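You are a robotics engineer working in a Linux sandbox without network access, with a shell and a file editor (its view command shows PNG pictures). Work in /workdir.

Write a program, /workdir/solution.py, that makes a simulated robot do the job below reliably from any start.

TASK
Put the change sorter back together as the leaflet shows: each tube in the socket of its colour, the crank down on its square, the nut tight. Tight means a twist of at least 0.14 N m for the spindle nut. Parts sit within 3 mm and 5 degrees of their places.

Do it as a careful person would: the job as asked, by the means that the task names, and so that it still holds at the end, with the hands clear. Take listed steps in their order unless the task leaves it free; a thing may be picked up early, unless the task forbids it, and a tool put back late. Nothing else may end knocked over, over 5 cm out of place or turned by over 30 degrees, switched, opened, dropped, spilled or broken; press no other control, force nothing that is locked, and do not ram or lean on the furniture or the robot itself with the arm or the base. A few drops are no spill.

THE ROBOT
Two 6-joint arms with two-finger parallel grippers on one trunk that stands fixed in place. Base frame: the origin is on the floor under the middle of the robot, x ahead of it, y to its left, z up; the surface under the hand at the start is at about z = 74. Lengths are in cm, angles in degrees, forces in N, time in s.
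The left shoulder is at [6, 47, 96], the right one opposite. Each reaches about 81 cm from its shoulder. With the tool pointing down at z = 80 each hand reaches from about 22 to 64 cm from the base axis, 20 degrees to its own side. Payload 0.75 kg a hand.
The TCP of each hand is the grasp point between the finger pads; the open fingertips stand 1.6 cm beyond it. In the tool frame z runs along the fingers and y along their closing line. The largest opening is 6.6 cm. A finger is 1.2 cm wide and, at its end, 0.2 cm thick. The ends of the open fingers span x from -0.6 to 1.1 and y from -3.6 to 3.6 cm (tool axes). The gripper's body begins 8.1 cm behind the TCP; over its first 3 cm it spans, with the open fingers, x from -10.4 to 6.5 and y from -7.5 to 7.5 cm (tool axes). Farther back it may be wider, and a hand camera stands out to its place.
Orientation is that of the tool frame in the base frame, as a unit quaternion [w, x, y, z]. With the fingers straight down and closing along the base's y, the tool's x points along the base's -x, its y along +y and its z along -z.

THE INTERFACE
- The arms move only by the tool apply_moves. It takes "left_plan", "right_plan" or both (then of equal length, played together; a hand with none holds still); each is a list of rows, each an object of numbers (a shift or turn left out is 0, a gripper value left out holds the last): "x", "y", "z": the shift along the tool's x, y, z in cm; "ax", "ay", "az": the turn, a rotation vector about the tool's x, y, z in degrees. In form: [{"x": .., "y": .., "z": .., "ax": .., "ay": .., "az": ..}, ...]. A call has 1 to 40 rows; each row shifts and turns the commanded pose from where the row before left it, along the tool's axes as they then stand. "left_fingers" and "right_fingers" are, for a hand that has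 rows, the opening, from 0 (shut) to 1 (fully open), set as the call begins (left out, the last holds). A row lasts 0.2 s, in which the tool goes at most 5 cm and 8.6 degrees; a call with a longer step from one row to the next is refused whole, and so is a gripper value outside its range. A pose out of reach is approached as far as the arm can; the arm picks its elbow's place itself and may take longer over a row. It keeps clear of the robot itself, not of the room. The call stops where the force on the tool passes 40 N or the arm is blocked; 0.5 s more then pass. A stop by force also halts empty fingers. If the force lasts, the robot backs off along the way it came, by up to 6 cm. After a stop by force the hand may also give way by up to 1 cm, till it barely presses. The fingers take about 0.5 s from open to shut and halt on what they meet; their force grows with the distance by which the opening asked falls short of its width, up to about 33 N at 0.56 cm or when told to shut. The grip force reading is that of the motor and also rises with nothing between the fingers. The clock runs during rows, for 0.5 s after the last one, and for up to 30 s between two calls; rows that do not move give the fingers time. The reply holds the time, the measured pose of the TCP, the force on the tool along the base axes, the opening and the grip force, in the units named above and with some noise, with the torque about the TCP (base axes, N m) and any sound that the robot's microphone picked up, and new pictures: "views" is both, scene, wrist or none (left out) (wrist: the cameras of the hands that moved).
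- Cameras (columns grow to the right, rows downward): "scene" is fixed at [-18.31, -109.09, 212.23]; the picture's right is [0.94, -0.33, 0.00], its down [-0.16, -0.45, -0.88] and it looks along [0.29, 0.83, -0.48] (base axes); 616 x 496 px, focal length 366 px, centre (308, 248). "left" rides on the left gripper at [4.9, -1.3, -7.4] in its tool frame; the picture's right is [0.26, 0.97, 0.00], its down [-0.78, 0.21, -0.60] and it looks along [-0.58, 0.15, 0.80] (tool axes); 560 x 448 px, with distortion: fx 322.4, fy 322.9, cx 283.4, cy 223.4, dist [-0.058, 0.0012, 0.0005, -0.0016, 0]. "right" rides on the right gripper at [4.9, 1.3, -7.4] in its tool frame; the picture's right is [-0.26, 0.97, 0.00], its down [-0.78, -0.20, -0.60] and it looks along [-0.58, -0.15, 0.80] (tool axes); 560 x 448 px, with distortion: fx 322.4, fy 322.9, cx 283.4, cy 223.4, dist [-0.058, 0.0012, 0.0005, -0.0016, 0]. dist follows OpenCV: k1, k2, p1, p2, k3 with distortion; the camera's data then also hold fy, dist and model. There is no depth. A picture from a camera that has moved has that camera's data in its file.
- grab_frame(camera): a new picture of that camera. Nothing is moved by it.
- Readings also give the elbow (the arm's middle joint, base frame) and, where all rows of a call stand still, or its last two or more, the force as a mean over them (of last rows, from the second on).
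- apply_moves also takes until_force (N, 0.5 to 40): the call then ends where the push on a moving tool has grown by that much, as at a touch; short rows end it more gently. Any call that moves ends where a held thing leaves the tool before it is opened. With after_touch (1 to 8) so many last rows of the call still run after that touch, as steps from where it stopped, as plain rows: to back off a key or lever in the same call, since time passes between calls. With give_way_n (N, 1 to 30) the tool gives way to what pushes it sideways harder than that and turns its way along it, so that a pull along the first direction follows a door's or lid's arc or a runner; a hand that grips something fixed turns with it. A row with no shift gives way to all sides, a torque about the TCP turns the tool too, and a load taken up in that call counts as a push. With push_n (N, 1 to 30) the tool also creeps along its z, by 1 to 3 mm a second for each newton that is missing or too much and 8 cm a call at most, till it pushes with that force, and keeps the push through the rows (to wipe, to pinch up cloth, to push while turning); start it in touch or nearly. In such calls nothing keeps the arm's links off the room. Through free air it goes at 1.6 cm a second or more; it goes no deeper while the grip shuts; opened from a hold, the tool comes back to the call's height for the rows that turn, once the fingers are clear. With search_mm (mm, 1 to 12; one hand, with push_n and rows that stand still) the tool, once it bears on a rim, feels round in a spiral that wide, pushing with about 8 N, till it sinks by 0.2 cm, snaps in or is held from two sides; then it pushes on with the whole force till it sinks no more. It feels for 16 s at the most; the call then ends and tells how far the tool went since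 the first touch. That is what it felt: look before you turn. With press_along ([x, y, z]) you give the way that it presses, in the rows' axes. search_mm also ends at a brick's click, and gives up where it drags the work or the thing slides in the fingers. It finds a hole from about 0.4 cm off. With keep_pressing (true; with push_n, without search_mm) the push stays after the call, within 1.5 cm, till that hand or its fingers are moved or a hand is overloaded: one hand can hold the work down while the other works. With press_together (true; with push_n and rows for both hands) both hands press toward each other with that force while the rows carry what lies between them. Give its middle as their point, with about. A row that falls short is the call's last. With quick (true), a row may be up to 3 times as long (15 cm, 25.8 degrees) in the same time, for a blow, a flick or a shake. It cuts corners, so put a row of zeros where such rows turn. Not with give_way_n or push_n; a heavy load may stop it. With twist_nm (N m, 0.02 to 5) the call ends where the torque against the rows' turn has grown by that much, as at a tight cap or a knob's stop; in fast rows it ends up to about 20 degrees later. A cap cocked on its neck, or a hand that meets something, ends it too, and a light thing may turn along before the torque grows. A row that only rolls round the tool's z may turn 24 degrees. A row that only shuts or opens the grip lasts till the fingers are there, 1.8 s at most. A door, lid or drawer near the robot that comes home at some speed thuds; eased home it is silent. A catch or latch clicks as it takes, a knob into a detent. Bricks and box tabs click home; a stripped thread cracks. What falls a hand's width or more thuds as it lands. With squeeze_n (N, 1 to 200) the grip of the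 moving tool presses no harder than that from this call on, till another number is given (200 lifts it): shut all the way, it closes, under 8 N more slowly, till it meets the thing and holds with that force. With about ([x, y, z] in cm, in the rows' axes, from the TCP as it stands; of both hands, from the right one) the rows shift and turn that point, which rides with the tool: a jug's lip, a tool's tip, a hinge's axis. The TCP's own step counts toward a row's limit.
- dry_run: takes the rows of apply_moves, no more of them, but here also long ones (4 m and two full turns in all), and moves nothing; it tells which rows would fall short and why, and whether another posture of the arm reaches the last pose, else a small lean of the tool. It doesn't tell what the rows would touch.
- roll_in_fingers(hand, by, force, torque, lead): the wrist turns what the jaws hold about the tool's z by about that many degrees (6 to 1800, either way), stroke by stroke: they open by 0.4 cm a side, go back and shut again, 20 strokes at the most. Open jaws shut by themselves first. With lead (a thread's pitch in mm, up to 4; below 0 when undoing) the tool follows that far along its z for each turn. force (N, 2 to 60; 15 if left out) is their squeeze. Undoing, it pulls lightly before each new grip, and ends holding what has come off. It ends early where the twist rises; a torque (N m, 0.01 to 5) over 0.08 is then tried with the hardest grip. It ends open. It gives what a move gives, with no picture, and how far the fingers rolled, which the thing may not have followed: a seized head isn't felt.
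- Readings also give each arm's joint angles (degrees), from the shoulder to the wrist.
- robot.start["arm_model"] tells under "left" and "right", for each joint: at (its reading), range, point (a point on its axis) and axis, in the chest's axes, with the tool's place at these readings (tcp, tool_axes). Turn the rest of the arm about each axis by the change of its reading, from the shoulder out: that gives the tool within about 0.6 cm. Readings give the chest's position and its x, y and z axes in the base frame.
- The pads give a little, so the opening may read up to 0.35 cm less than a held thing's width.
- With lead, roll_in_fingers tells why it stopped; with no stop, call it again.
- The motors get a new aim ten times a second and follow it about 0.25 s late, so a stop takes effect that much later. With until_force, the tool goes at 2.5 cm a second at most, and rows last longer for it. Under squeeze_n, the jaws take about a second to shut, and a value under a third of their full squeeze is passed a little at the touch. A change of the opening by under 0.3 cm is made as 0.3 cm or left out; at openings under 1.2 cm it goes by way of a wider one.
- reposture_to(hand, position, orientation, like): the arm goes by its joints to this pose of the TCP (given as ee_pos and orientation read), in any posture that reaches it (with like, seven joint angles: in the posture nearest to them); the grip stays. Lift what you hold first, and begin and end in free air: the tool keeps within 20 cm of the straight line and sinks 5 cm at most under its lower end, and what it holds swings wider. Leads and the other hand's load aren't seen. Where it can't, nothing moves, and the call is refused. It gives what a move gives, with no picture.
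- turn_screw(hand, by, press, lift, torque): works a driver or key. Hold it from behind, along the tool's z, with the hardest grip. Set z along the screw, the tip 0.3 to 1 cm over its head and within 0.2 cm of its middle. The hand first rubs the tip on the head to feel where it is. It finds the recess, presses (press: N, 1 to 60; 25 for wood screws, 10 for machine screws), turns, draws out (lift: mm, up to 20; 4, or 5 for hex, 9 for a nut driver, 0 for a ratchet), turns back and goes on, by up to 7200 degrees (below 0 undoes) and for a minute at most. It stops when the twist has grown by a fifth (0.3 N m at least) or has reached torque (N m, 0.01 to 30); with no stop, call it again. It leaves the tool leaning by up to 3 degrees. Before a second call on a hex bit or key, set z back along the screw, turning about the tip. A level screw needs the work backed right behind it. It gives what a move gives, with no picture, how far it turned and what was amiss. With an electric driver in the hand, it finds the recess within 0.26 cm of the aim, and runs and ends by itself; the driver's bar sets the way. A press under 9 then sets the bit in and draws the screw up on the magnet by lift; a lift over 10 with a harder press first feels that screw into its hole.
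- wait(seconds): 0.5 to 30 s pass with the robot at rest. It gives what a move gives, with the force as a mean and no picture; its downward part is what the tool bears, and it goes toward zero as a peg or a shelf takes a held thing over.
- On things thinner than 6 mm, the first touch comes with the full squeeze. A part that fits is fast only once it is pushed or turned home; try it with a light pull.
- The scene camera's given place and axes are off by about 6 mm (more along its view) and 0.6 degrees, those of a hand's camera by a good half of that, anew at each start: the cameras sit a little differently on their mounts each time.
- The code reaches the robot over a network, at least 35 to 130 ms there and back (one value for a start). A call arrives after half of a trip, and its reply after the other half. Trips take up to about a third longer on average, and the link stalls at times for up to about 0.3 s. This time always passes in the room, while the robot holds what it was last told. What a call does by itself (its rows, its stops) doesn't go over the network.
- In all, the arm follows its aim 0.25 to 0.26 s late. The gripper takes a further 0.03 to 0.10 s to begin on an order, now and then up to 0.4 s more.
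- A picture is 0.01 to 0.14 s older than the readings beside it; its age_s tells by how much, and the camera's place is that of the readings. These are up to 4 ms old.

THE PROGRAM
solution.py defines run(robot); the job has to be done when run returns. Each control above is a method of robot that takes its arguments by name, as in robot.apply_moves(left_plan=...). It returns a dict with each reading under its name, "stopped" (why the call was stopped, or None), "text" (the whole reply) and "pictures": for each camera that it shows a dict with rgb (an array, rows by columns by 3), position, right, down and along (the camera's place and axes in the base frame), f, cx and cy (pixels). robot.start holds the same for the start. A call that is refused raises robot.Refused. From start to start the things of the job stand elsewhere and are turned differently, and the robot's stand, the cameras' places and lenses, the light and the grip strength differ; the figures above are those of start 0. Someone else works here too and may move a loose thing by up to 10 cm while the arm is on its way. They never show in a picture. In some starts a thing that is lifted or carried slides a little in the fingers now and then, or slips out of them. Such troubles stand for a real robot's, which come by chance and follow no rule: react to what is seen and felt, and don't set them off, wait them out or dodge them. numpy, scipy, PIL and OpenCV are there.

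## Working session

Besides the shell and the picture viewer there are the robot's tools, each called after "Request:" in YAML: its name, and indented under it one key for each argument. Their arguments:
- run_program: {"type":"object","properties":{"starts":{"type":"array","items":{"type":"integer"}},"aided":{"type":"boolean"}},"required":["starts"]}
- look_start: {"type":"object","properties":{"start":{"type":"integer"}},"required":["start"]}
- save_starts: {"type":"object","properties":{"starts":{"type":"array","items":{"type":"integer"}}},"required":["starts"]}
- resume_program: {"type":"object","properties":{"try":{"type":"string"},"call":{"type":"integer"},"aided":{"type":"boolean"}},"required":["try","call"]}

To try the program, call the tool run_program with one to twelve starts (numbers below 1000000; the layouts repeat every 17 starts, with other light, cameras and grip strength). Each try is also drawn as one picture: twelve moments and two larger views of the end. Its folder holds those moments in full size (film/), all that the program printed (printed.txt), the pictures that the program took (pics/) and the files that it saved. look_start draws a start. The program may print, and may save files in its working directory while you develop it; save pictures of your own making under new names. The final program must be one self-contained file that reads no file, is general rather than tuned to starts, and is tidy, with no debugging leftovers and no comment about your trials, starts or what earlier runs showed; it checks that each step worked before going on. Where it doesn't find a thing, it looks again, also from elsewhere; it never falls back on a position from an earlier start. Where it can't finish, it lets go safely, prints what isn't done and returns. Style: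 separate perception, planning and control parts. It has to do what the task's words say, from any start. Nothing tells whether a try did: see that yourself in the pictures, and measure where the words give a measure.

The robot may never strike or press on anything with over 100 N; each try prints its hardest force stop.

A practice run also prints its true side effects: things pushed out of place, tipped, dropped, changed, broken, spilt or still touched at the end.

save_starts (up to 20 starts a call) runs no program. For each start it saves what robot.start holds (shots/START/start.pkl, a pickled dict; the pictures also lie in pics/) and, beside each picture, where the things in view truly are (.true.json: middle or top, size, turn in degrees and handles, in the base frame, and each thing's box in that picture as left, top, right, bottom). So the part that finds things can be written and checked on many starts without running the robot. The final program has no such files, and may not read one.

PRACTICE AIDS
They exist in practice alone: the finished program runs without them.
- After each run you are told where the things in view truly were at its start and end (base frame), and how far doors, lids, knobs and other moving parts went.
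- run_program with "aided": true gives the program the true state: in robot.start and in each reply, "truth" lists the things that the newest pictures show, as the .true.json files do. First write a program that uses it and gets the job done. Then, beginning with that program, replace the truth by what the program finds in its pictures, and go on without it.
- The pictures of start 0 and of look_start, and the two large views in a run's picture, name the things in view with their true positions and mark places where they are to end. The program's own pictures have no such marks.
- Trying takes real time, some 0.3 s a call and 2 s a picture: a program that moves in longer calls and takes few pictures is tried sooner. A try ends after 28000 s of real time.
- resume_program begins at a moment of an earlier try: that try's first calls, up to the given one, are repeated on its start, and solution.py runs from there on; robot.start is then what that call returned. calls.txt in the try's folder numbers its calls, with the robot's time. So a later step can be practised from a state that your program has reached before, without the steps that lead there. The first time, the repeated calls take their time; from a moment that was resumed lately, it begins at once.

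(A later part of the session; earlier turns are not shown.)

```bash
cd /workdir; cat src/g_workbench.py src/h_delivery.py
```

```text
# =============================================================================
# Control: both arms, with their cameras, among the parts
# =============================================================================

class Workbench:
    """Looks, and moves either hand clear of everything that is known to be on the table."""

    LEAFLET = Shape(9, Box((70, 100), (-60, 18), (0, 27), GLASS))
    CALIBRATION_LOOKS, SURVEY_VIEWS = 8, 36

    def __init__(self, robot):
        self.robot = robot
        self.world = World(robot.start)
        self.vision = Vision(self.world, robot.start)
        self.arms = {hand: Arm(robot, hand, self.world.read) for hand in HANDS}
        self.random = np.random.default_rng(1)
        self.looks = 0
        self.wary = True        # whether to keep above wherever a missing part might stand

    def held(self, hand):
        return [name for name in self.world.parts() if self.world.holders[name] == hand]

    def missing(self):
        return [name for name in PARTS if not self.world.knows(name)]

    def obstacles(self, hand=None, without=(), ahead=()):
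        """What may be in the way of a hand, with the postures ahead of the other; with no hand, the things alone."""
        world, table = self.world, self.world.pose('table')
        bodies = [(PARTS[name].shape, world.pose(name)) for name in world.parts()
                  if name not in without and world.holders[name] != hand]
        bodies += [(self.LEAFLET, table), (PLINTH, np.eye(4))]
        if self.missing() and self.wary:
            height = max(PARTS[name].shape.high[2] for name in self.missing()) + 0.5
            bodies.append((Shape(9, Box((17, 95), (-70, 70), (0, height), GLASS)), table))
            bodies += [(Shape(9, Box(*zip(PARTS[name].shape.low, PARTS[name].shape.high), GLASS)), pose)
                       for name, pose in self.vision.last_poses.items() if name in self.missing()]
        balls = None
        if hand:
            other = OTHER_HAND[hand]
            postures = np.vstack([world.joints[other], *ahead])
            centres, radii = world.linkages[other].balls(postures, hand_balls(world.openings[other], coarse=True))
            balls = np.concatenate(centres), np.tile(radii, len(postures))
        return Obstacles(table[2, 3], bodies, balls)

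    def carried(self, hand, opening=None):
        """Balls, in the tool's axes, that cover a hand and what it holds."""
        balls = [hand_balls(max(opening or 0, self.world.openings[hand]))]
        for name in self.held(hand):
            points = transform(self.world.pose(name, hand), PARTS[name].shape.samples)
            balls.append(np.c_[points, np.full(len(points), 0.2)])
        return np.vstack(balls)

    def look(self, *hands):
        """Takes and reads pictures; returns the names of the parts that were seen."""
        reply = self.robot.apply_moves(views='wrist', **{hand + '_plan': [{}] for hand in hands})
        for arm in self.arms.values():
            arm.note(reply)
        for name in self.held('left') + self.held('right'):
            self.world.loosen(name, self.world.play(name, 0.04))
        self.pictures = [self.vision.develop(hand, reply['pictures'][hand]) for hand in hands]
        self.looks += 1
        if self.looks <= self.CALIBRATION_LOOKS:
            for picture in self.pictures:
                self.vision.calibrate(picture)
        return self.vision.update(self.pictures)

    def make_way(self, hand, postures):
        """Sends the other arm to rest if it is near any of these postures."""
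        if self.crowded(hand, postures):
            self.rest(OTHER_HAND[hand])

    def crowded(self, hand, joints):
        other_arm = Obstacles(0, [], self.obstacles(hand).balls)
        return other_arm.arm_clearance(self.world.linkages[hand], joints, self.carried(hand)).min() < 1.0

    def travel(self, hand, goal, opening=None, yield_way=True):
        """Takes an arm round the obstacles to these joint angles; tells if there was a way."""
        arm, linkage = self.arms[hand], self.world.linkages[hand]
        route = None
        if not self.crowded(hand, goal):
            route = plan_route(linkage, arm.joints, goal, self.carried(hand, opening), self.obstacles(hand))
        if route is None:
            return yield_way and self.rest(OTHER_HAND[hand]) and self.travel(hand, goal, opening, False)
        path = []
        for leg, (first, second) in enumerate(zip([arm.joints, *route], route)):
            if np.abs(second - first).max() > 0.01:
                line = linkage.line(first, second, 2.2 if leg in (0, len(route) - 1) else 4.2, 7.4)
                path += [(first + line[0]) / 2, *line[:-1], (np.vstack([first, line])[-2] + second) / 2, second]
        fingers = {} if opening is None or self.held(hand) else {hand + '_fingers': opening / FULL_OPENING}
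        arm.follow(path or [goal], **fingers)
        return True

    def rest(self, hand):
        return self.travel(hand, resting_joints(self.world.linkages[hand]), yield_way=False)

    def line_to(self, hand, pose, step):
        """Joint angles that take a tool straight to a pose."""
        start = self.world.pose(hand)
        twist = pose_twist(inverse(start) @ pose)
        count = int(np.max(np.divide(gap(start, pose), [step, 3 * step]))) + 1
        return self.reach(hand, np.array([start @ twist_pose(twist * (i + 1) / count) for i in range(count)]))

    def reach(self, hand, tools, tolerance=0.4):
        """Joint angles that bring a tool this near to each of the poses."""
        linkage = self.world.linkages[hand]
        path = np.clip(linkage.solve(tools, JOINT_LOW[2]), JOINT_LOW - 4, JOINT_HIGH + 1)
        if np.linalg.norm((linkage.tool(path) - tools)[..., :3, 3], axis=-1).max() > tolerance:
            raise Trouble(f'the {hand} hand cannot reach far enough')
        return path

    def back_off(self, hand):
        """Draws a hand back along its fingers, or as nearly so as it can."""
        tools = self.world.pose(hand) @ shift(z=-np.arange(1, APPROACH + 0.1))
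        self.arms[hand].follow(self.reach(hand, tools, np.inf))

    def glide(self, hand, pose, step=1.5, **options):
        self.arms[hand].follow(self.line_to(hand, pose, step), **options)

    def settle(self, hand, pose, tolerance, point=(0, 0, 0), tries=3):
        """Glides to a pose, and corrects until a point of the tool is near enough its place."""
        for _ in range(tries):
            self.glide(hand, pose)
            if gap(pose @ shift(*point), self.world.pose(hand) @ shift(*point))[0] < tolerance:
                break

    def view(self, hand, points, weights, style, across=None, opening=FULL_OPENING, ahead=()):
        """Brings a hand's camera to where it sees the points; tells if it got there."""
        here = self.arms[hand].joints
        views = plan_view(self.world.linkages[hand], here, self.vision.lenses[hand],
                          points, weights, style, self.obstacles(hand, ahead=ahead), self.random, across)
        return any(np.allclose(joints, here) or self.travel(hand, joints, opening, False) for joints in views)

    def points_on(self, name, count):
        points = transform(self.world.pose(name), PARTS[name].shape.samples)
        return points[::len(points) // count + 1]

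    def inspect(self, hand, name, style=CLOSE_VIEW):
        """Looks closely at a part; tells if it was seen."""
        points = self.points_on(name, 80)
        return self.view(hand, points, np.ones(len(points)), style) and name in self.look(hand)

    def coverage(self, picture, spots):
        """How well, from 0 to 1, a picture would show a part that stood on each of the spots."""
        camera = self.world.pose(picture.hand + ' camera')
        local = transform(inverse(camera), np.array([spots, spots + [0, 0, 5]]))
        ranges = np.linalg.norm(local[0], axis=1)
        return (picture.lens.sees(local, picture.cover, 25).all(0) * np.minimum(45 / ranges, 1) ** 2
                * (camera[2, 3] - spots[:, 2] > 0.66 * ranges) * ~self.obstacles().hides(spots, camera[:3, 3]))

    def lose_missed(self):
        """Gives up the places of parts that are no longer seen there; of a holder before what it holds."""
        world, vision = self.world, self.vision
        for name in world.parts():
            if (world.knows(name) and vision.misses[name] >= 2 and name not in vision.fitted
                    and world.holders[name] not in HANDS):
                vision.lose(name)

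    def survey(self, least_views=0):
        """Looks over the table from changing places until every part on it is accounted for."""
        spots = TABLE_SPOTS + [0, 0, TABLE_LEVEL + 1.5]
        spots = spots[self.LEAFLET.distance(TABLE_SPOTS) > 0]
        coverage = np.zeros(len(spots))
        for count in range(self.SURVEY_VIEWS):
            self.lose_missed()
            if count >= least_views and not self.missing():
                return
            points, weights, style, across = spots, 0.3 ** coverage, SURVEY_VIEW, None
            for name, pose in self.vision.last_poses.items():
                if name in self.missing():
                    weights = np.where(np.linalg.norm(spots[:, :2] - pose[:2, 3], axis=1) < 14,
                                       13 * 0.3 ** coverage, weights)
            for search in list(self.vision.searches.values())[:count % 9 < 6 and self.world.knows('base')]:
                points = transform(self.world.pose('table'), search.likely_places(200))
                weights, style = np.ones(len(points)), SEARCH_VIEW
                across = self.world.pose(self.pictures[0].hand + ' camera')[:3, 3]
            shares = {hand: weights * np.interp(points[:, 1] * SIDE[hand], [-16, 0], [1e-6, 1]) for hand in HANDS}
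            if count % 3 == 0:
                hand = max(HANDS, key=lambda hand: shares[hand].sum() / (5 if self.held(hand) else 1))
                self.rest(OTHER_HAND[hand])
            self.view(hand, points, shares[hand], style, across, FULL_OPENING - 1.2 * (count % 2))
            self.look(hand)
            coverage += self.coverage(self.pictures[0], spots)
            if points is spots:
                coverage += 0.15 * shares[hand] / shares[hand].max()
        raise Defeat('not found: ' + ', '.join(self.missing()))


# =============================================================================
# Control: setting a part into its seat
# =============================================================================

def grasp_on(world, name):
    """The grasp by which a part is now held."""
    hand = world.holders[name]
    return Grasp(world.pose(hand, name), world.openings[hand], FULL_OPENING, 0)


class Station:
    """A hand at work on a part over its seat, with the other camera watching. Heights count from the seat."""

    def __init__(self, bench, name, seat, grasps):
        """Chooses the best of each hand's grasps, and of the seat's equal places."""
        self.bench, self.world, self.name, self.seat = bench, bench.world, name, seat
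        choices = []
        for hand, options in grasps.items():
            costs, spans = seat_costs(self.world.linkages[hand], options, self.world.pose(seat.host), seat,
                                      bench.obstacles(without=[name]), leeway=0.3)
            choices += [(costs[i, j], hand, options[i], spans[i, j], j) for i, j in enumerate(costs.argmin(1))]
        self.cost, self.hand, self.grasp, self.span, index = min(choices, key=lambda choice: choice[0] + choice[2].cost)
        self.place = equivalents(seat.pose, seat.turns)[index]
        self.arm, self.linkage = bench.arms[self.hand], self.world.linkages[self.hand]
        self.cameras = (self.hand,) if seat.host == 'table' else HANDS
        note('station', name, seat.host, self.hand, self.cost, self.span)

    def frame(self):
        return self.world.pose(self.seat.host) @ self.place

    def grip(self):
        """The pose of the tool in the part's frame."""
        return self.grasp.pose

    def tool_at(self, height, aside=np.eye(4)):
        """The pose of the tool that holds the part at this height, and so far from over its place."""
        return self.frame() @ shift(z=height) @ aside @ self.grip()

    def offset(self):
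        """The part's pose, seen from its place."""
        return inverse(self.frame()) @ self.world.pose(self.name)

    def height(self):
        return self.offset()[2, 3]

    def ahead(self):
        """Postures that the arm is going to take."""
        low = self.tool_at(self.seat.slide, turn('z', -np.arange(0, self.span + 1, 15)))
        return self.linkage.solve(np.array([self.tool_at(rise_over(self.seat)), *low, *(low @ shift(z=-APPROACH))]))

    def watch(self):
        """Brings the other camera to where it sees the seat and the part, most of all its outer ends."""
        if self.seat.host == 'table':
            return
        own, base = PARTS[self.name].shape.samples, self.bench.points_on('base', 90)
        radii = np.linalg.norm(own[:, :2], axis=1)
        own = own[self.bench.random.choice(len(own), 50, p=radii ** 8 / (radii ** 8).sum())]
        own = transform(self.frame() @ shift(z=self.seat.ledges[-1].height + 0.5), own)
        nearness = 1 / (3 + np.linalg.norm(base - self.frame()[:3, 3], axis=1)) ** 2
        weights = np.r_[np.full(len(own), 1 / len(own)), nearness / nearness.sum()]
        self.bench.view(OTHER_HAND[self.hand], np.vstack([own, base]), weights, SIDE_VIEW,
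                        self.world.pose(self.hand + ' camera')[:3, 3], ahead=self.ahead())

    def look(self, slide):
        """Looks at the part and the base, which a slide of that length may have nudged."""
        self.world.loosen('base', on_table(slide / 3, slide))
        self.bench.look(*self.cameras)
        if self.bench.vision.misses['base'] >= 2:
            raise Trouble('the base is not where it was')


class Delivery(Station):
    """Takes a held part to a seat and sets it in."""

    # The way onto a ledge: the share of the lead, the height over it, the share of the tilt, the press in N.
    LANDING = [(1, 0.2, 1, 0), (1, 0, 1, 0), (0.3, -0.05, 1, 0.4), (-0.3, -0.1, 1, 0.7),
               (-1.2, -0.15, 1, 0.9), (-0.6, -0.2, 0.5, 0.9), (0, -0.3, 0, 0.8)]
    LEAD = 0.17
    TRIES = 8

    def __init__(self, bench, name, seat):
        super().__init__(bench, name, seat, {bench.world.holders[name]: [grasp_on(bench.world, name)]})

    def grip(self):
        return self.world.pose(self.hand, self.name)

    def is_past(self, ledge):
        corners = transform(self.offset(), np.pad(ledge.corners, [(0, 0), (0, 1)]))
        return corners[:, 2].max() < ledge.height - 0.25

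    def look(self, slide):
        """Looks at the part, which may have slid that far in the fingers."""
        self.world.loosen(self.name, self.world.play(self.name, slide, slide / 4))
        super().look(slide)

    def pressing(self, tool, force):
        """Joint angles at which the tool presses the part down with this force."""
        joints = self.bench.reach(self.hand, tool)
        return joints + force * self.linkage.bend(joints, self.world.pose(self.name)[:3, 3])

    def approach(self):
        """Carries the part over its seat and brings the other camera to watch."""
        bench, hover = self.bench, rise_over(self.seat)
        stops = self.linkage.solve(np.array([self.tool_at(hover + rise) for rise in np.arange(HOVER, 11)]))
        room = bench.obstacles(without=[self.name]).arm_clearance(self.linkage, stops, bench.carried(self.hand))
        bench.make_way(self.hand, self.ahead())
        best = (np.minimum(room, OPEN_ROOM + 0.3) - 9 * (joint_margin(stops) < 0)).argmax()
        if not bench.travel(self.hand, stops[best]):
            raise Trouble(f'no way to the seat of the {self.name}')
        self.watch()
        self.look(0.1)
        bench.glide(self.hand, self.tool_at(hover))
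        self.look(0.03)

    def lower(self, height):
        """Lets the part down along its guides, a stretch at a time."""
        while self.height() > height + 2.4:
            before = self.height()
            self.bench.glide(self.hand, self.tool_at(max(before - 2.4, height + 1.0)), 0.5, learn=False)
            self.look(0.08)
            note('lower', self.name, pose_twist(self.offset()))
            if self.height() > before - 0.3:
                raise Trouble(f'the {self.name} jams')

    def land(self, ledge):
        """Feels the part past a ledge: its low edge goes in first and is drawn against its side."""
        bench, turns = self.bench, self.seat.turns
        ways = turn('z', np.arange(turns / 2, 360, turns))[:, :3, 0]
        outward = ways[(ways @ inverse(self.frame())[:3] @ np.r_[SHOULDER[self.hand], 1]).argmin()] * (ledge.tilt != 0)
        for attempt in range(self.TRIES):
            stray = twist_pose(bench.random.normal(size=6) * min(attempt, 4) * [0.035, 0.035, 0, 0, 0, 0.006])

            def tool(lead, rise, tilt):
                turning = tilt * ledge.tilt * np.cross(outward, [0, 0, 1]) + [0, 0, lead * ledge.swing * (-1) ** attempt]
                aside = twist_pose(np.r_[lead * self.LEAD * outward, np.radians(turning)])
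                return self.tool_at(ledge.height + rise, stray @ aside)

            bench.settle(self.hand, tool(1, 0.5, 1), 0.15, self.world.pose(self.name, self.hand)[:3, 3], 2)
            note('aimed', self.name, pose_twist(self.offset()))
            self.arm.follow([self.pressing(tool(*row[:3]), row[3]) for row in self.LANDING], learn=False)
            self.look(0.08)
            note('landed', self.name, attempt, pose_twist(self.offset()), self.height() - ledge.height, self.is_past(ledge))
            if self.is_past(ledge):
                return
            self.rise_to(ledge.height + 0.8)
            self.look(0.05)
        raise Trouble(f'the {self.name} does not go in')

    def insert(self):
        """Takes the part past each ledge and down to its seat."""
        for ledge in self.seat.ledges:
            if not self.is_past(ledge):
                self.lower(ledge.height)
                self.land(ledge)
        self.lower(self.seat.slide)
        home = self.tool_at(min(self.seat.slide, self.height()))
        self.arm.follow([*self.bench.line_to(self.hand, home, 0.5), self.pressing(home, 0.6)], learn=False)
        note('home', self.name, pose_twist(self.offset()))
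        if self.seat.thread:
            self.start_thread()

    def start_thread(self):
        """Gives the nut a first stroke, pressing it down, and tries with a light pull whether it has caught."""
        self.arm.shut(8)
        turns = turn('z', -np.linspace(0, self.span, int(self.span / 4)))
        self.arm.follow([self.pressing(tool, 1.5) for tool in self.tool_at(0, turns)], learn=False)
        self.bench.glide(self.hand, self.tool_at(0.8, turns[-1]), 0.4, learn=False)
        self.look(0.15)
        note('pulled', pose_twist(self.offset()))
        if not self.is_past(self.seat.ledges[0]):
            raise Trouble('the thread has not caught')
        self.bench.glide(self.hand, self.tool_at(self.height(), turns[-1]), learn=False)

    def release(self):
        """Lets go of the part and draws the hand back."""
        self.place = self.place @ turn('z', yaw_of(self.offset()))
        self.arm.set_fingers(release_opening(self.arm.opening) + 0.2)
        self.expect(max(self.height(), 0))
        self.bench.back_off(self.hand)

    def expect(self, drop=0.0):
        """Takes it that the part has gone into its place from this height."""
        if self.seat.host == 'table':
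            tilt = lean_of(self.place)
            self.world.put(self.name, 'table', upright(self.place), on_table(0.3 + tilt / 50, 3 + tilt / 5))
        else:
            self.world.put(self.name, self.seat.host, self.place,
                           covariance((0.05, 0.05, 0.12 + drop / 3), (0.8, 0.8, 2)))
        self.bench.vision.misses[self.name] = 0

    def rise_to(self, height):
        rise = max(height - self.height(), 0.5)
        self.bench.glide(self.hand, shift(z=rise) @ self.world.pose(self.hand), 0.6, learn=False)
```

```bash
cd /workdir; cat src/i_tightening.py src/j_assembly.py; cat dev/e19.py dev/e20.py dev/mk.sh dev/final.py dev/rec.py dev/lib.py
```

```text
# =============================================================================
# Control: running the nut down and tightening it
# =============================================================================

class Tightening(Station):
    """Turns the nut in strokes about the spindle. The pads slip on it, so that the squeeze limits the twist."""

    LIGHT_SQUEEZE, FIRM_SQUEEZES = 3, (15, 24, 24, HARDEST, HARDEST, HARDEST, HARDEST)
    WANTED_TWIST, LEAST_TWIST = 0.28, 0.2       # N m, over what the arm's friction gives
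    OPENING, HEADROOM = 4.2, 0.1
    ROUNDS = 40

    def __init__(self, bench):
        super().__init__(bench, 'nut', SEATS['nut'], dict.fromkeys(HANDS, PARTS['nut'].grasps))
        if np.isinf(self.cost):
            raise Defeat('no hand can turn the nut')
        self.stages = np.linspace(0, self.span, int(self.span / 25) + 2)[1:]
        self.advance = THREAD_PITCH * self.span / 360
        self.idle_twists = None

    def remaining(self):
        """How far the nut still has to go down."""
        return self.height() + self.seat.thread

    def tools(self, angles, lift=0.0):
        """Poses of the tool round the nut, at these angles of the stroke."""
        return self.tool_at(self.height() + self.HEADROOM + lift, turn('z', -np.asarray(angles)))

    def look(self, slide):
        """Looks at the nut, which may have gone down that far, and the crank, which turns freely."""
        self.world.loosen('nut', covariance((0, 0, slide), 0))
        self.world.loosen('disc', covariance(0, (0, 0, 3)))
        super().look(slide)
        if self.bench.vision.misses['nut'] >= 2:
            raise Trouble('the nut is not on the spindle')

    def approach(self):
        """Brings the open fingers round the nut."""
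        bench = self.bench
        bench.make_way(self.hand, self.ahead())
        if not bench.travel(self.hand, self.linkage.solve(self.tools(0) @ shift(z=-APPROACH)), self.OPENING):
            raise Trouble('no way to the nut')
        self.watch()
        self.look(0.2)
        bench.glide(self.hand, self.tools(0) @ shift(z=-2.5))
        self.look(0.1)
        bench.glide(self.hand, self.tools(0), 0.8, learn=False)

    def sweep(self, end, lift=0.0, **options):
        """Swings the hand about the spindle to this angle of the stroke; tells if nothing stopped it."""
        start = self.span / 2 - yaw_of(self.grip() @ inverse(self.tools(self.span / 2))
                                       @ self.world.pose(self.hand) @ inverse(self.grip()))
        step = np.interp(180 - lean_of(self.grip()), [0, 45], [7.5, 5])
        angles = np.linspace(start, end, int(abs(end - start) / step) + 2)[1:]
        path = self.bench.reach(self.hand, self.tools(angles, lift * (angles != end)))
        try:
            self.arm.follow(path, **options)
        except Trouble:
            return False
        return True

    def take_hold(self, squeeze):
        """Shuts the fingers at the start of the stroke, until they are found to be on the nut."""
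        for _ in range(3):
            if gap(self.world.pose(self.hand), self.tools(0))[0] > 0.25:
                self.bench.glide(self.hand, self.tools(0), learn=False)
            self.arm.shut(squeeze)
            if -0.35 < self.arm.opening - self.grasp.width < 0.15:
                return
            note('missed nut', self.arm.opening)
            self.arm.set_fingers(self.OPENING)
            self.bench.glide(self.hand, self.tools(0, 1.5), 0.5)
            self.look(0.2)
        raise Trouble('the fingers miss the nut')

    def swing_back(self):
        """Opens the fingers and takes them back to the start of the stroke."""
        self.arm.set_fingers(self.OPENING)
        if not self.sweep(0, 0.25):
            note('swing back stopped')
            self.look(0.2)
            self.sweep(0, 0.25)

    def light_strokes(self, count):
        """Runs the nut down, with a look after every second stroke and after any that went amiss."""
        for index in range(count):
            self.take_hold(self.LIGHT_SQUEEZE)
            held = self.sweep(self.span, learn=False, relax=False) and self.arm.opening > self.grasp.width - 0.35
            self.swing_back()
            if not held:
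                note('stroke amiss')
            if not held or (count - index) % 2:
                self.look(0.1)

    def firm_stroke(self, squeeze):
        """One stroke, which ends once its twist is enough; returns that twist."""
        if self.idle_twists is None:
            self.idle_twists = []
            for angle in self.stages:
                self.sweep(angle, learn=False, relax=False)
                self.idle_twists.append(self.arm.twist())
            self.swing_back()
        self.take_hold(squeeze)
        twist = 0
        for angle, idle in zip(self.stages, self.idle_twists):
            if twist >= self.WANTED_TWIST or not self.sweep(angle, learn=False, relax=False):
                break
            twist = max(twist, self.arm.twist() - idle)
            note('twists', squeeze, self.arm.twist() - idle, idle)
        self.swing_back()
        self.look(0.15)
        return twist

    def run(self):
        """Runs the nut down with a light squeeze, and squeezes harder each time it goes no further."""
        self.approach()
        twists, free = [], True
        for _ in range(self.ROUNDS):
            before = self.remaining()
            if free:
                strokes = int(np.clip(before / self.advance + 1.5, 1, 400 / self.span))
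                self.light_strokes(strokes)
                free = self.remaining() > 0.02 and before - self.remaining() > 0.3 * strokes * self.advance
            else:
                twists.append(self.firm_stroke(self.FIRM_SQUEEZES[len(twists)]))
                if self.remaining() > 0.1 and twists[-1] < self.LEAST_TWIST:
                    twists, free = [], True
            note('strokes', free, self.remaining(), np.array(twists))
            if sum(twist >= self.WANTED_TWIST for twist in twists) >= 2 or len(twists) == len(self.FIRM_SQUEEZES):
                break
        self.bench.back_off(self.hand)
        if self.remaining() > 0.2 or max(twists, default=0) < self.LEAST_TWIST:
            raise Trouble('the nut is not tight')


# =============================================================================
# Control: the steps of the job
# =============================================================================

class Assembly:
    """Takes each part to its seat, in the leaflet's order."""

    ATTEMPTS = 10
    SHIELD_TIPS = np.arange(-42, 43, 6)

    def __init__(self, bench):
        self.bench, self.world = bench, bench.world

    def prepare(self):
        for arm in self.bench.arms.values():
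            arm.take_over()
        self.bench.look(*HANDS)
        self.bench.survey(least_views=6)

    def is_seated(self, name, seat):
        """Whether a part is, as last seen, down on a seat all round."""
        if not (self.world.knows(name) and self.world.knows(seat.host)) or self.world.holders[name] in HANDS:
            return False
        part, offset = PARTS[name], inverse(seat.pose) @ self.world.pose(name, seat.host)
        offset = shift(z=np.clip(-offset[2, 3], 0, seat.thread)) @ offset
        level = part.key[1][2]
        points = [(0, 0, level), *product(*zip(part.shape.low[:2], part.shape.high[:2]), [level])]
        moves = transform(offset, np.array(points)) - points
        return (np.abs(moves[:, 2]).max() < 0.4 and np.linalg.norm(moves[0]) < 0.5
                and abs(wrap(yaw_of(offset), seat.turns)) < 10)

    def plan(self, name):
        """The transfer that takes a part to its seat, or nearer to it."""
        bench, world, seat = self.bench, self.world, SEATS[name]
        task = (world.linkages.values(), PARTS[name], world.pose(name), world.pose(seat.host), seat,
                bench.obstacles(without=[name]))
        if name == 'shield':
            direct = plan_transfer(*task, self.SHIELD_TIPS)
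            return direct if direct.cost < 25 else cheapest([direct, plan_passing(*task, self.SHIELD_TIPS)])
        if lean_of(world.pose(name)) > 50:
            return plan_righting(*task[:3], task[-1], bench.random)
        direct = plan_transfer(*task)
        if direct.cost < 9:
            return direct
        relay = plan_relay(*task, bench.random)
        return relay if relay.cost + 3 < direct.cost else direct

    def pick(self, name, transfer):
        """Takes hold of a part and lifts it clear."""
        bench, world, hand, grasp = self.bench, self.world, transfer.hand, transfer.grasp
        arm, linkage, holder = bench.arms[hand], world.linkages[hand], world.holders[name]
        tipped = lean_of(transfer.offset) > 1
        note('pick', name, hand, transfer.cost, 'lean %.0f tip %.0f' % (180 - lean_of(grasp.pose), lean_of(transfer.offset)), transfer.seat.host)

        def taken():
            return world.pose(name) @ transfer.offset

        def tool(back):
            return taken() @ grasp.pose @ shift(z=-back)

        postures = linkage.solve(np.array([tool(APPROACH), tool(0)]))
        if holder not in HANDS:
            bench.make_way(hand, postures)
        if not bench.travel(hand, postures[0], grasp.opening, holder not in HANDS):
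            raise Trouble(f'no way to the {name}')
        if name not in bench.look(hand):
            bench.vision.misses[name] += 1
            raise Trouble(f'the {name} is not where it was')
        if np.isinf(station_costs(linkage, [grasp], taken()[None], LIFT, bench.obstacles(without=[name]), leeway=0.2)):
            raise Trouble(f'the {name} has been moved')
        bench.glide(hand, tool(3.5))
        bench.look(hand)
        if bench.vision.misses[name]:
            raise Trouble(f'the {name} is not where it was')
        bench.settle(hand, tool(1.0), 0.15, tries=2)
        bench.glide(hand, tool(0), 0.4, learn=False)
        miss = pose_twist(inverse(world.pose(hand)) @ tool(0)) * [1, 0, 1, 0, 1, 0]
        if tipped:
            bench.glide(hand, shift(*(world.pose(name) - taken())[:2, 3]) @ tool(0), 0.5, learn=False)
        arm.shut()
        note('grip', name, arm.opening, grasp.width, miss)
        if not max(grasp.width - 0.6, 0.08) < arm.opening < grasp.width + 0.35:
            bench.vision.misses[name] += 1
            raise Trouble(f'the fingers missed the {name}')
        world.put(name, hand, twist_pose(miss) @ inverse(grasp.pose), 0)
        pivot = adjoint(shift(*grasp.pose[:3, 3]))
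        world.loosen(name, world.play(name, 0.15, 0.04) + pivot @ covariance(0, (0, 0, PARTS[name].swivel)) @ pivot.T)
        if holder in HANDS:
            bench.arms[holder].set_fingers(grasp.opening)
            bench.back_off(holder)
        else:
            lift = world.pose(name) @ shift(z=LIFT) @ inverse(world.pose(name)) if tipped else shift(z=LIFT)
            bench.glide(hand, lift @ world.pose(hand), 1.0)
        bench.look(hand)

    def pass_on(self, name, meeting, transfer):
        """Holds a part out at this pose, where the other hand takes it."""
        giver = self.world.holders[name]
        if not self.bench.travel(giver, self.world.linkages[giver].solve(meeting @ self.world.pose(giver, name))):
            raise Trouble(f'no way to pass the {name} on')
        self.bench.look(giver)
        self.pick(name, transfer)

    def deliver(self, name, seat):
        """Takes a held part to a seat; if its grasp is no good for that, back to the table."""
        delivery = Delivery(self.bench, name, seat)
        if np.isinf(delivery.cost):
            delivery = Delivery(self.bench, name, self.parking(name))
        delivery.approach()
        checkpoint('hover ' + name)
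        try:
            delivery.insert()
        except Trouble as trouble:
            note('trouble in seat', trouble)
            if self.grips(delivery.hand, name):
                delivery.rise_to(rise_over(delivery.seat))
                raise
        delivery.release()
        self.confirm(delivery)

    def confirm(self, delivery):
        """Looks, if need be from several sides, whether a part has gone into its place."""
        bench, name = self.bench, delivery.name
        seen = name in bench.look(*delivery.cameras)
        for hand in (delivery.hand, OTHER_HAND[delivery.hand], delivery.hand):
            note('released', name, seen, pose_twist(delivery.offset()), self.is_seated(name, delivery.seat))
            if seen and (delivery.seat.host == 'table' or self.is_seated(name, delivery.seat)):
                return
            delivery.expect(0.5)
            seen = bench.inspect(hand, name)
        if not seen:
            bench.vision.lose(name)

    def parking(self, name):
        """A seat where a held part can be left."""
        if name == 'shield':
            return STAND_SEAT
        seat = plan_set_down(self.world.linkages[self.world.holders[name]], PARTS[name], grasp_on(self.world, name),
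                             self.bench.obstacles(without=[name]), self.bench.random)
        if seat is None:
            raise Trouble(f'no room to set the {name} down')
        return seat

    def grips(self, hand, name):
        return self.bench.arms[hand].opening > max(min(grasp.width for grasp in PARTS[name].grasps) - 0.6, 0.08)

    def recover(self):
        """Brings the hands, and what is known of them, back to a safe state."""
        bench, world = self.bench, self.world
        for hand, arm in bench.arms.items():
            arm.hold()
            for name in bench.held(hand):
                if not self.grips(hand, name):
                    bench.vision.lose(name)
            room = bench.obstacles().arm_clearance(world.linkages[hand], arm.joints, bench.carried(hand))
            if room < 1.5 and not bench.held(hand):
                arm.set_fingers(min(arm.opening + 1.0, FULL_OPENING))
                bench.back_off(hand)

    def fit(self, name):
        bench, world, seat = self.bench, self.world, SEATS[name]
        for attempt in range(self.ATTEMPTS):
            try:
                bench.survey()
                if self.is_seated(name, SEATS[name]):
                    world.hand_over(name, SEATS[name].host, 0)
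                    if SEATS[name].thread:
                        Tightening(bench).run()
                    bench.vision.fitted.add(name)
                    return
                if world.holders[name] not in HANDS:
                    transfer = self.plan(name)
                    if transfer.hand is None:
                        raise Defeat(f'no grasp for the {name}')
                    seat = transfer.seat
                    self.pick(name, transfer)
                    if transfer.passing:
                        self.pass_on(name, *transfer.passing)
                self.deliver(name, seat)
            except Trouble as trouble:
                note('trouble', trouble)
                self.recover()
        raise Defeat(f'the {name} could not be fitted')

    def withdraw(self):
        """Sets down what the hands still hold, and takes them clear of the work."""
        self.bench.wary = False
        for _ in range(3):
            try:
                self.recover()
                for hand in HANDS:
                    for name in self.bench.held(hand):
                        self.deliver(name, self.parking(name))
                if all([self.bench.rest(hand) for hand in HANDS]):
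                    return
            except Trouble as trouble:
                print(f'While clearing the hands: {trouble}.')

    def run(self):
        """Does the job as far as it can; returns the parts that are not fitted."""
        pending = list(SEATS)
        try:
            self.prepare()
            checkpoint('surveyed')
            for name in SEATS:
                self.fit(name)
                pending.remove(name)
                checkpoint('done ' + name)
            for hand in HANDS:
                self.bench.inspect(hand, 'base')
        except (Trouble, Defeat) as reason:
            print(f'Stopped: {reason}.')
        self.withdraw()
        return [name for name, seat in SEATS.items()
                if name in pending or self.bench.vision.misses[name] > 2 or not self.is_seated(name, seat)]


def run(robot):
    undone = Assembly(Workbench(robot)).run()
    print('Not done: ' + ', '.join(undone) + '.' if undone else 'The change sorter is together and its nut is tight.')
_tight0=Tightening.approach
def run(robot):
    j=begin(robot)
    try: note('UNDONE',j.run())
    except Exception: note(_tb.format_exc())
def run(robot):
    try:
        if robot.start['clock']>5:
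            j=begin(robot,('031_start62',265))
            j.bench.vision.last_poses['crank']=shift(35.9,-14.3,77.6)@turn('z',16)
            j.bench.vision.fitted=set(list(SEATS)[:-2])
            j.bench.arms['left'].hold()
            try:
                for n in ('crank',): j.fit(n);checkpoint('done '+n)
            except (Trouble,Defeat) as e: note('TROUBLE',e)
            j.withdraw()
        else:
            j=begin(robot);note('UNDONE',j.run())
    except Exception: note(_tb.format_exc())
#!/bin/sh
cd /workdir; cat src/*.py dev/rec.py $1 > solution.py; python3 -c "import ast;ast.parse(open('solution.py').read())"
"""builds the final solution.py: src without the dev notes"""
import glob,re,ast,sys
s=''.join(open(f).read() for f in sorted(glob.glob('/workdir/src/*.py')))
s=re.sub(r'(?m)^\s*(note|checkpoint)\(.*\)\n','',s) if False else ''.join(l for l in s.splitlines(True) if not re.match(r'\s*(note\(|checkpoint\(|self\.log\b)',l))
s=re.sub(r"except Trouble as trouble:\n(?!\s*print)","except Trouble:\n",s)
ast.parse(s);open(sys.argv[1] if sys.argv[1:] else '/workdir/solution.py','w').write(s)

# ---- dev only: recorder, checkpoints
import pickle as _pk, time as _tm, os as _os, glob as _gl, traceback as _tb, copy as _cp
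np.set_printoptions(precision=2,suppress=True,linewidth=200)
class Rec:
    def __init__(s,robot):
        s._r=robot;s.Refused=robot.Refused;s.start=robot.start;s.n=0;s.f=open('rec.pkl','wb');s.t0=_tm.time();s._put('start',{},robot.start)
    def _put(s,name,kw,r):
        r=dict(r);s.clock=r.get('clock',0);s.last=r
        if r.get('pictures'): r['pictures']={k:{**v,'rgb':cv2.imencode('.png',v['rgb'],[cv2.IMWRITE_PNG_COMPRESSION,1])[1]} for k,v in r['pictures'].items()}
        _pk.dump((name,kw,r,_tm.time()-s.t0),s.f);s.f.flush()
    def note(s,tag,x): _pk.dump(('note',tag,x,_tm.time()-s.t0),s.f);s.f.flush()
    def __getattr__(s,name):
        def call(**kw):
            s.n+=1;r=getattr(s._r,name)(**kw);s._put(name,kw,r);return r
        return call
_G={}
def _fmt(x):
    if isinstance(x,np.ndarray) and x.shape==(6,): return '[%.2f %.2f %.2f | %.1f %.1f %.1f]'%(*x[:3],*np.degrees(x[3:]))
    return '%.2f'%x if isinstance(x,float) else str(x)
def note(*a):
    r=_G['robot'];open('log.txt','a').write('%3d %4.0f '%(r.n,r.clock)+' '.join(map(_fmt,a))+'\n')
def _plain(o,skip=()):
    return {k:v for k,v in o.__dict__.items() if k not in skip}
def _state():
    j=_G['job'];b=j.bench;w=b.world
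    return dict(world=_plain(w,['linkages']),errors={h:w.linkages[h].errors for h in HANDS},vision=_plain(b.vision,['world','lenses','log','searches']),
      lenses={h:_plain(b.vision.lenses[h]) for h in HANDS},arms={h:_plain(b.arms[h],['robot','on_reply','nominal','reply']) for h in HANDS},
      bench=_plain(b,['robot','world','vision','arms','pictures']),job=_plain(j,['bench','world']))
def _restore(robot,S):
    class R0: pass
    r0=R0();r0.start=dict(robot.start);r0.start['pictures']={h:dict(f=1,cx=1,cy=1,rgb=np.zeros((2,2,3))) for h in HANDS}
    b=Workbench(r0);j=Assembly(b);b.robot=robot;w=b.world;w.__dict__.update(S['world']);b.vision.__dict__.update(S['vision']);b.__dict__.update(S['bench']);j.__dict__.update(S['job'])
    for h in HANDS: w.linkages[h].errors=S['errors'][h];b.vision.lenses[h].__dict__.update(S['lenses'][h]);b.arms[h].__dict__.update(S['arms'][h]);b.arms[h].robot=robot
    return j
def checkpoint(tag):
    r=_G['robot'];_pk.dump(_state(),open('cp_%d.pkl'%r.n,'wb'));note('CHECKPOINT',tag)
_look0=Workbench.look
def _look(self,*hands):
    self.vision.log=[];r=_look0(self,*hands);rb=_G['robot'];w=self.world
    rb.note('look',dict(n=rb.n,state=_state(),log=[(h,n,tuple(s)) for h,n,s in self.vision.log]))
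    open('looks.txt','a').write('%3d '%rb.n+' '.join('%s:%s %.2f/%.2f/%.2f%s'%(h[0],n[:4],s.shown,s.edges,s.colours,'' if is_good(s) else '!') for h,n,s in self.vision.log)+'\n')
    return r
Workbench.look=_look
def begin(robot,resume=None):
    robot=_G['robot']=Rec(robot)
    if resume:
        robot.n=resume[1];j=_restore(robot,_pk.load(open(_gl.glob('/workdir/runs/%s*'%resume[0])[0]+'/cp_%d.pkl'%resume[1],'rb')))
    else: j=Assembly(Workbench(robot))
    _G['job']=j;return j
"""dev: loads the src modules into one namespace"""
import os;os.environ['OMP_NUM_THREADS']=os.environ['OPENBLAS_NUM_THREADS']='1'
import glob,sys,time,pickle
sys.path.insert(0,'/workdir/dev')
for _f in sorted(glob.glob('/workdir/src/*.py')): exec(compile(open(_f).read(),_f,'exec'))
np.set_printoptions(precision=2,suppress=True,linewidth=200)
TRUE={'change sorter base':'base','front shield':'shield','coin rail':'rail','hopper bowl':'bowl','pocket disc':'disc','hand crank':'crank','spindle nut':'nut','shield stand':'stand'}
def true_poses(things):
    out={}
    for t in things:
        n=TRUE.get(t['name'],t['name']);T=shift(*t['centre'][:2],t['foot_top_z'][0])@turn('z',t['yaw'])
        out[n]=T@{'bowl':shift(y=0.45),'crank':shift(x=-0.88)}.get(n,shift())
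    if 'shield' in out and 'stand' not in out: out['stand']=out['shield']@shift(z=-.4)
    return out
def layout(s):
    import json
    return true_poses([t for c in ('scene','left','right') for t in json.load(open(f'/workdir/shots/{s%17}/pics/000_{c}.true.json'))['things']])
def records(run):
    d=run if os.path.isdir(str(run)) else glob.glob('/workdir/runs/%s*'%run)[0]
    out=[]
    with open(d+'/rec.pkl','rb') as f:
        while True:
            try: x=pickle.load(f)
            except (EOFError,pickle.UnpicklingError): break
            if x[0]!='note' and x[2].get('pictures'):
                for v in x[2]['pictures'].values(): v['rgb']=cv2.imdecode(v['rgb'],1)
            out.append(x)
    return out
def montage(ims,cols,path='/workdir/v/a.png',scale=1,labels=None):
    ims=[cv2.resize(i,None,fx=scale,fy=scale,interpolation=cv2.INTER_AREA if scale<1 else cv2.INTER_CUBIC) for i in ims]
    h=max(i.shape[0] for i in ims);w=max(i.shape[1] for i in ims);out=np.zeros((h*-(-len(ims)//cols),w*cols,3),np.uint8)
    for k,i in enumerate(ims):
        y,x=k//cols*h,k%cols*w;out[y:y+i.shape[0],x:x+i.shape[1]]=i[:,:,::-1]
        cv2.putText(out,str(k if labels is None else labels[k]),(x+2,y+14),0,0.5,(0,255,255),1)
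    cv2.imwrite(path,out)
def views(run):
    """(hand, reply) of each wrist picture"""
    return [(h,x[2]) for x in records(run) if x[0]!='note' and x[2].get('pictures') for h in x[2]['pictures'] if h!='scene']
def overlay(pic,items,scale=2):
    im=np.clip(pic.image*135,0,255).astype(np.uint8);im=cv2.resize(im,None,fx=scale,fy=scale,interpolation=cv2.INTER_CUBIC)
    for k,(sh,T) in enumerate(items):
        t=trace(sh,T,pic,[x for j,x in enumerate(items) if j!=k])
        for p,w in zip(t.pixels,t.weights): cv2.circle(im,tuple(np.round(((p+0.5)*scale-0.5)*16).astype(int)),10,(255,255,0) if w>.5 else (255,0,255),-1,cv2.LINE_AA,4)
    return im
def overlay_world(world,pic,scale=2): return overlay(pic,[(PARTS[n].shape,world.pose(n,pic.hand+' camera')) for n in world.parts()],scale)
def plot(series,w=560,h=300,title=''):
    """series: list of (x,y,colour)"""
    X=np.concatenate([s[0] for s in series]);Y=np.concatenate([s[1] for s in series]);im=np.full((h,w,3),255,np.uint8)
    x0,x1,y0,y1=X.min(),X.max()+1e-9,Y.min(),Y.max()+1e-9
    for x,y,c in series:
        P=np.c_[(np.array(x)-x0)/(x1-x0)*(w-20)+10,h-10-(np.array(y)-y0)/(y1-y0)*(h-30)].astype(np.int32)
        cv2.polylines(im,[P],False,c,1)
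        for p in P: cv2.circle(im,tuple(map(int,p)),2,c,-1)
    cv2.putText(im,'%s x %.2f..%.2f y %.2f..%.2f'%(title,x0,x1,y0,y1),(30,14),0,.45,(0,0,0),1);return im
def load_job(run,n=None):
    """job as it was after the look at call n (or the last), and that look's pictures"""
    R=records(run);G={'Workbench':type('W',(),{'look':0}),'np':np}
    looks=[(i,x[2]) for i,x in enumerate(R) if x[0]=='note' and x[1]=='look' and (n is None or x[2]['n']<=n)];i,L=looks[-1]
    src=open('/workdir/dev/rec.py').read();src=src[src.index('def _restore'):src.index('def checkpoint')];exec(src,globals())
    reply=[x for x in R[:i] if x[0]=='apply_moves'][-1][2]
    class Rb: start=reply
    j=_restore(Rb,L['state']);pics=[j.bench.vision.develop(h,reply['pictures'][h]) for h in HANDS if h in reply['pictures']];j.bench.pictures=pics
    return j,pics
def note(*a): print(*[np.r_[x[:3],np.degrees(x[3:])] if isinstance(x,np.ndarray) and x.shape==(6,) else x for x in a])
def checkpoint(*a): pass
```

```bash
cd /workdir; for s in 56 61 81 68 70; do echo == $s; tail -22 runs/035_start$s/log.txt | cut -c1-200; done; cat dev/t_search.py dev/t_fall.py dev/sm.sh dev/calls.py dev/v2.py dev/mkcp.py
```

```text
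== 56
 68  160 grip nickel tube 2.52 2.60 [0.05 -0.00 -0.03 | 0.0 0.3 0.0]
 70  162 station nickel tube base left 1.54 0.00
 76  184 CHECKPOINT hover nickel tube
 77  186 aimed nickel tube [0.15 -0.02 1.42 | -0.8 -5.8 0.2]
 79  189 landed nickel tube 0 [0.10 0.02 0.19 | -0.0 -4.0 -0.1] -0.84 True
 80  192 home nickel tube [-0.09 0.05 -0.03 | 0.0 -0.0 0.2]
 83  196 released nickel tube True [-0.01 0.05 -0.02 | -0.1 -0.4 -0.0] True
 83  196 CHECKPOINT done nickel tube
 83  196 pick penny tube right 4.79 lean 20 tip 0 base
 92  224 grip penny tube 2.26 2.38 [-0.04 -0.00 -0.04 | 0.0 -0.2 -0.0]
 94  227 station penny tube base right 3.60 0.00
 99  243 CHECKPOINT hover penny tube
101  246 aimed penny tube [0.08 0.16 1.49 | 4.8 -3.7 -0.1]
103  249 landed penny tube 0 [-0.08 -0.06 0.63 | 0.1 0.2 -0.3] -0.40 True
104  251 home penny tube [0.08 -0.01 0.06 | 0.1 -0.2 0.1]
107  256 released penny tube True [0.01 -0.00 -0.01 | 0.1 0.3 0.0] True
107  256 CHECKPOINT done penny tube
107  256 pick shield left 2.74 lean 25 tip 0 base
115  275 grip shield 0.32 0.40 [-0.03 0.00 -0.01 | -0.0 0.1 0.0]
117  278 trouble the left arm was stopped (stopped in row 6 (left hand): the held thing left the tool; the commanded pose is now the measured one)
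118  278 lose shield
195  502 UNDONE ['shield', 'rail', 'bowl', 'disc', 'crank', 'nut']
== 61
 75  179 station nickel tube base left 0.87 0.00
 80  195 CHECKPOINT hover nickel tube
 82  198 aimed nickel tube [0.15 -0.11 1.53 | -0.7 -6.0 -0.2]
 84  202 landed nickel tube 0 [0.08 0.04 0.11 | 0.1 -4.5 0.1] -0.92 True
 85  204 home nickel tube [-0.11 0.08 -0.01 | 0.2 0.1 -0.2]
 88  209 released nickel tube True [-0.02 0.03 0.03 | -0.2 -0.3 -0.0] True
 88  209 CHECKPOINT done nickel tube
 88  209 pick penny tube right 5.82 lean 30 tip 0 base
 96  233 grip penny tube 2.27 2.38 [-0.03 0.00 -0.01 | -0.0 -0.0 0.0]
 98  235 station penny tube base right 3.89 0.00
103  252 CHECKPOINT hover penny tube
105  255 aimed penny tube [-0.08 0.01 1.34 | -4.5 3.7 -0.2]
107  258 landed penny tube 0 [0.09 0.00 0.35 | -0.0 -0.2 0.0] -0.68 True
108  260 home penny tube [0.01 0.02 -0.02 | -0.0 -0.0 0.0]
111  265 released penny tube True [0.00 -0.03 0.02 | 0.3 0.1 -0.0] True
111  265 CHECKPOINT done penny tube
111  265 pick shield left 2.57 lean 25 tip 0 base
119  286 grip shield 0.32 0.40 [-0.07 -0.00 -0.04 | 0.0 -0.0 -0.0]
121  288 station shield base left 1.58 0.00
124  297 trouble the left arm was stopped (stopped in row 6 (left hand): the held thing left the tool; the commanded pose is now the measured one)
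125  298 lose shield
202  512 UNDONE ['shield', 'rail', 'bowl', 'disc', 'crank', 'nut']
== 81
 89  227 grip nickel tube 2.51 2.60 [0.05 0.00 -0.08 | -0.0 -0.2 0.0]
 91  229 station nickel tube base left 1.52 0.00
 98  258 CHECKPOINT hover nickel tube
100  261 aimed nickel tube [-0.04 0.13 1.35 | -0.7 -5.4 0.4]
102  264 landed nickel tube 0 [0.01 0.01 0.12 | 0.4 -3.2 -0.1] -0.91 True
103  266 home nickel tube [-0.18 0.01 0.04 | 0.1 0.2 0.2]
106  271 released nickel tube True [-0.01 -0.03 0.00 | 0.0 -0.3 -0.0] True
106  271 CHECKPOINT done nickel tube
106  271 pick penny tube left 3.68 lean 10 tip 0 base
114  286 grip penny tube 2.28 2.38 [-0.01 0.00 -0.08 | -0.0 0.2 0.0]
116  289 station penny tube base left 3.01 0.00
120  302 CHECKPOINT hover penny tube
121  304 aimed penny tube [0.16 -0.14 1.53 | -4.8 -3.7 0.2]
123  307 landed penny tube 0 [0.22 0.09 0.48 | 0.0 -2.7 0.3] -0.55 True
124  309 home penny tube [0.12 0.13 0.06 | -0.0 -0.0 0.2]
127  314 released penny tube True [-0.05 0.03 0.02 | -0.2 -0.2 -0.0] True
127  314 CHECKPOINT done penny tube
127  314 pick shield left 1.96 lean 10 tip 0 base
135  332 grip shield 0.29 0.40 [0.01 0.00 -0.05 | -0.0 -0.2 -0.0]
137  334 trouble the left arm was stopped (stopped in row 6 (left hand): the held thing left the tool; the commanded pose is now the measured one)
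138  335 lose shield
215  555 UNDONE ['shield', 'rail', 'bowl', 'disc', 'crank', 'nut']
== 68
 17   49 CHECKPOINT surveyed
 17   49 pick quarter tube left 2.33 lean 20 tip 0 base
 24   63 grip quarter tube 2.81 2.91 [0.08 0.00 -0.08 | -0.0 0.2 0.0]
 26   66 station quarter tube base left 0.59 0.00
 31   82 trouble the left arm was stopped (stopped in row 9 (left hand): the held thing left the tool; the commanded pose is now the measured one)
 32   83 lose quarter tube
111  308 UNDONE ['quarter tube', 'dime tube', 'nickel tube', 'penny tube', 'shield', 'rail', 'bowl', 'disc', 'crank', 'nut']
== 70
530 1306 strokes False -0.06 [0.11 0.14]
533 1312 twists 24 0.06 0.05
534 1314 twists 24 0.09 0.04
535 1315 twists 24 -0.01 0.05
540 1324 strokes False -0.07 [0.11 0.14 0.09]
543 1328 twists 200 0.07 0.05
544 1330 twists 200 0.19 0.04
545 1331 twists 200 0.14 0.05
550 1339 strokes False -0.07 [0.11 0.14 0.09 0.19]
553 1343 twists 200 0.08 0.05
554 1345 twists 200 0.15 0.04
555 1346 twists 200 0.14 0.05
560 1354 strokes False -0.06 [0.11 0.14 0.09 0.19 0.15]
563 1359 twists 200 0.10 0.05
564 1360 twists 200 0.15 0.04
569 1368 strokes False -0.05 [0.11 0.14 0.09 | 10.9 8.6 8.6]
572 1372 twists 200 0.06 0.05
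573 1374 twists 200 0.22 0.04
574 1375 twists 200 0.34 0.05
577 1380 strokes False -0.04 [0.11 0.14 0.09 0.19 0.15 0.15 0.34]
578 1383 CHECKPOINT done nut
586 1411 UNDONE ['rail', 'crank']
from lib import *
# usage: t_search.py run name first_look n_looks
run,name=sys.argv[1:3];lo,cnt=map(int,sys.argv[3:5])
R=records(run);ns=[x[2]['n'] for x in R if x[0]=='note' and x[1]=='look' and x[2]['n']>=lo][:cnt]
_rec=records;records=lambda r:R
import lib;lib.records=records
S=None;ims=[]
for n in ns:
    j,pics=load_job(run,n);w=j.world;v=j.bench.vision
    if S is None:
        if name not in w.poses: w.put(name,'table',inverse(w.pose('table'))@v.last_poses.get(name,shift(36,-14,78)),0)
        S=Search(w,name,np.random.default_rng(0))
    if name in w.poses: w.forget(name)
    S.world=w
    for p in pics:
        t=time.time();S.fits=[];r=S.add(p);print(n,p.hand,'%.1fs'%(time.time()-t),'FOUND' if r else '',[s[0].round(1) for s in S.seeds()] if S.views else '')
        F=[(f[1],f[0],l[1],l[0]) for f,l in sorted(S.log,key=lambda f:-f[0][0])];F=[f for i,f in enumerate(F) if all(f[0][:3,2]@g[0][:3,2]<.99 or np.linalg.norm(f[0][:3,3]-g[0][:3,3])>1 for g in F[:i])]
        for f in F[:3]: print('    ',f[0][:3,3],'z',f[0][:3,2],'yaw %.0f room %.2f'%(yaw_of(f[0]),S.room(transform(f[0],S.part.shape.edges[:,:3]))),'%.2f marks %.2f'%(f[1],f[3]),['%.2f/%.2f/%.2f'%s[3:] for s in f[2]])
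        cam=w.pose(p.hand+' camera','table')
        if F:
            T=inverse(cam)@(r.pose if r else F[0][0]);im=overlay(p,[(PARTS[name].shape,T)],3);c=(p.lens.project(transform(T,PARTS[name].shape.centre[None]))[0]*3).astype(int)
            x,y=np.clip(c-[280,220],0,[1680-560,1344-440]);ims.append(im[y:y+440,x:x+560])
        else: ims.append(overlay(p,[],1))
montage(ims,3)
from lib import *
LK=[Linkage(h) for h in HANDS];rng=np.random.default_rng(0)
def scene(s,name):
    W=layout(s);W.pop('leaflet',None);home=W[name]
    for n in SEATS:
        if n==name: break
        W[n]=W[SEATS[n].host]@SEATS[n].pose
    return W,home,Obstacles(74,[(PARTS[k].shape,T) for k,T in W.items() if k!=name]+[(Workbench.LEAFLET,shift(z=74)),(PLINTH,np.eye(4))])
def fallen(s,name,roll):
    W,home,ob=scene(s,name);sh=PARTS[name].shape
    while True:
        xy=home[:2,3]+rng.uniform(0,1)*(W['base'][:2,3]-home[:2,3])+rng.normal(0,5,2)
        T=shift(*xy,74)@turn('z',rng.uniform(0,360))@sh.resting([roll])[0]
        P=transform(T,sh.samples)
        if Obstacles(0,ob.bodies).clearance(P,0)>0 and P[:,0].min()>20: return W,T,ob
if __name__=='__main__':
  for name,roll in eval(sys.argv[1]):
    o=[];t=time.time()
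    for s in list(range(17))*int(sys.argv[2]):
        W,T,ob=fallen(s,name,roll);seat=SEATS[name];task=(LK,PARTS[name],T,W[seat.host],seat,ob)
        d=plan_transfer(*task);r=plan_righting(LK,PARTS[name],T,ob,rng)
        o.append((d.cost,r.cost*(-1 if r.hand and lean_of(r.seat.stance)>60 else 1)))
    o=np.array(o);print(name,roll,'direct %.2f right %.2f any %.2f'%(*np.isfinite(o).mean(0),np.isfinite(o).any(1).mean()),np.round(o.T,0),'%.1fs'%((time.time()-t)/len(o)),flush=True)
#!/bin/sh
# usage: sm.sh runprefix : notable lines of each log
for d in /workdir/runs/$1*; do echo "== $d $(tail -1 $d/log.txt | cut -c1-100)"; grep -E "rouble|TROUBLE|lose|False|Error|table|twists|cut short" $d/log.txt | cut -c1-130; done
from lib import *
# usage: calls.py run lo hi
n=0;lo,hi=map(int,sys.argv[2:4])
for x in records(sys.argv[1]):
    if x[0] in('note','start'): continue
    n+=1
    if lo<=n<=hi:
        r=x[2];hs=[h for h in HANDS if h+'_plan' in x[1] or x[1].get('hand')==h]
        print(n,x[0][:6],'%.0f'%r['clock'],{k:v for k,v in x[1].items() if k.endswith('fingers') or k=='squeeze_n' or k=='views'},*['%s n%d %s F%s w%.2f q%s'%(h[0],len(x[1].get(h+'_plan',[])),r[h+'_ee_pos'],r[h+'_force'],r[h+'_gripper_width'],read_joints(h,r).round()) for h in hs[:1 if 'views' in x[1] else 2]],(r['stopped'] or '')[:60],[l for l in r['text'].split('\n') if 'sound' in l])
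from lib import *
# usage: v2.py run n1 n2 ... : pictures of the looks at these calls, with the world overlaid
run=sys.argv[1];ims=[];lab=[]
for n in sys.argv[2:]:
    raw=n.endswith('r');n=int(n.rstrip('r'))
    j,p=load_job(run,n)
    for pic in p: ims.append(overlay(pic,[],1.4) if raw else overlay_world(j.world,pic,1.4));lab.append('%d %s'%(n,pic.hand))
montage(ims,2,labels=lab)
"""dev: writes a checkpoint from the state after a look: mkcp.py run call [lost name]"""
from lib import *
run,n=sys.argv[1],int(sys.argv[2])
R=records(run);L=[x[2] for x in R if x[0]=='note' and x[1]=='look']
S=[l for l in L if l['n']>=n][0];print(S['n'])
pickle.dump(S['state'],open(glob.glob('/workdir/runs/%s*'%run)[0]+'/cp_%d.pkl'%S['n'],'wb'))
if sys.argv[3:]:
    j,_=load_job(run,n-1);print(j.world.pose(sys.argv[3]).round(3).tolist())
```

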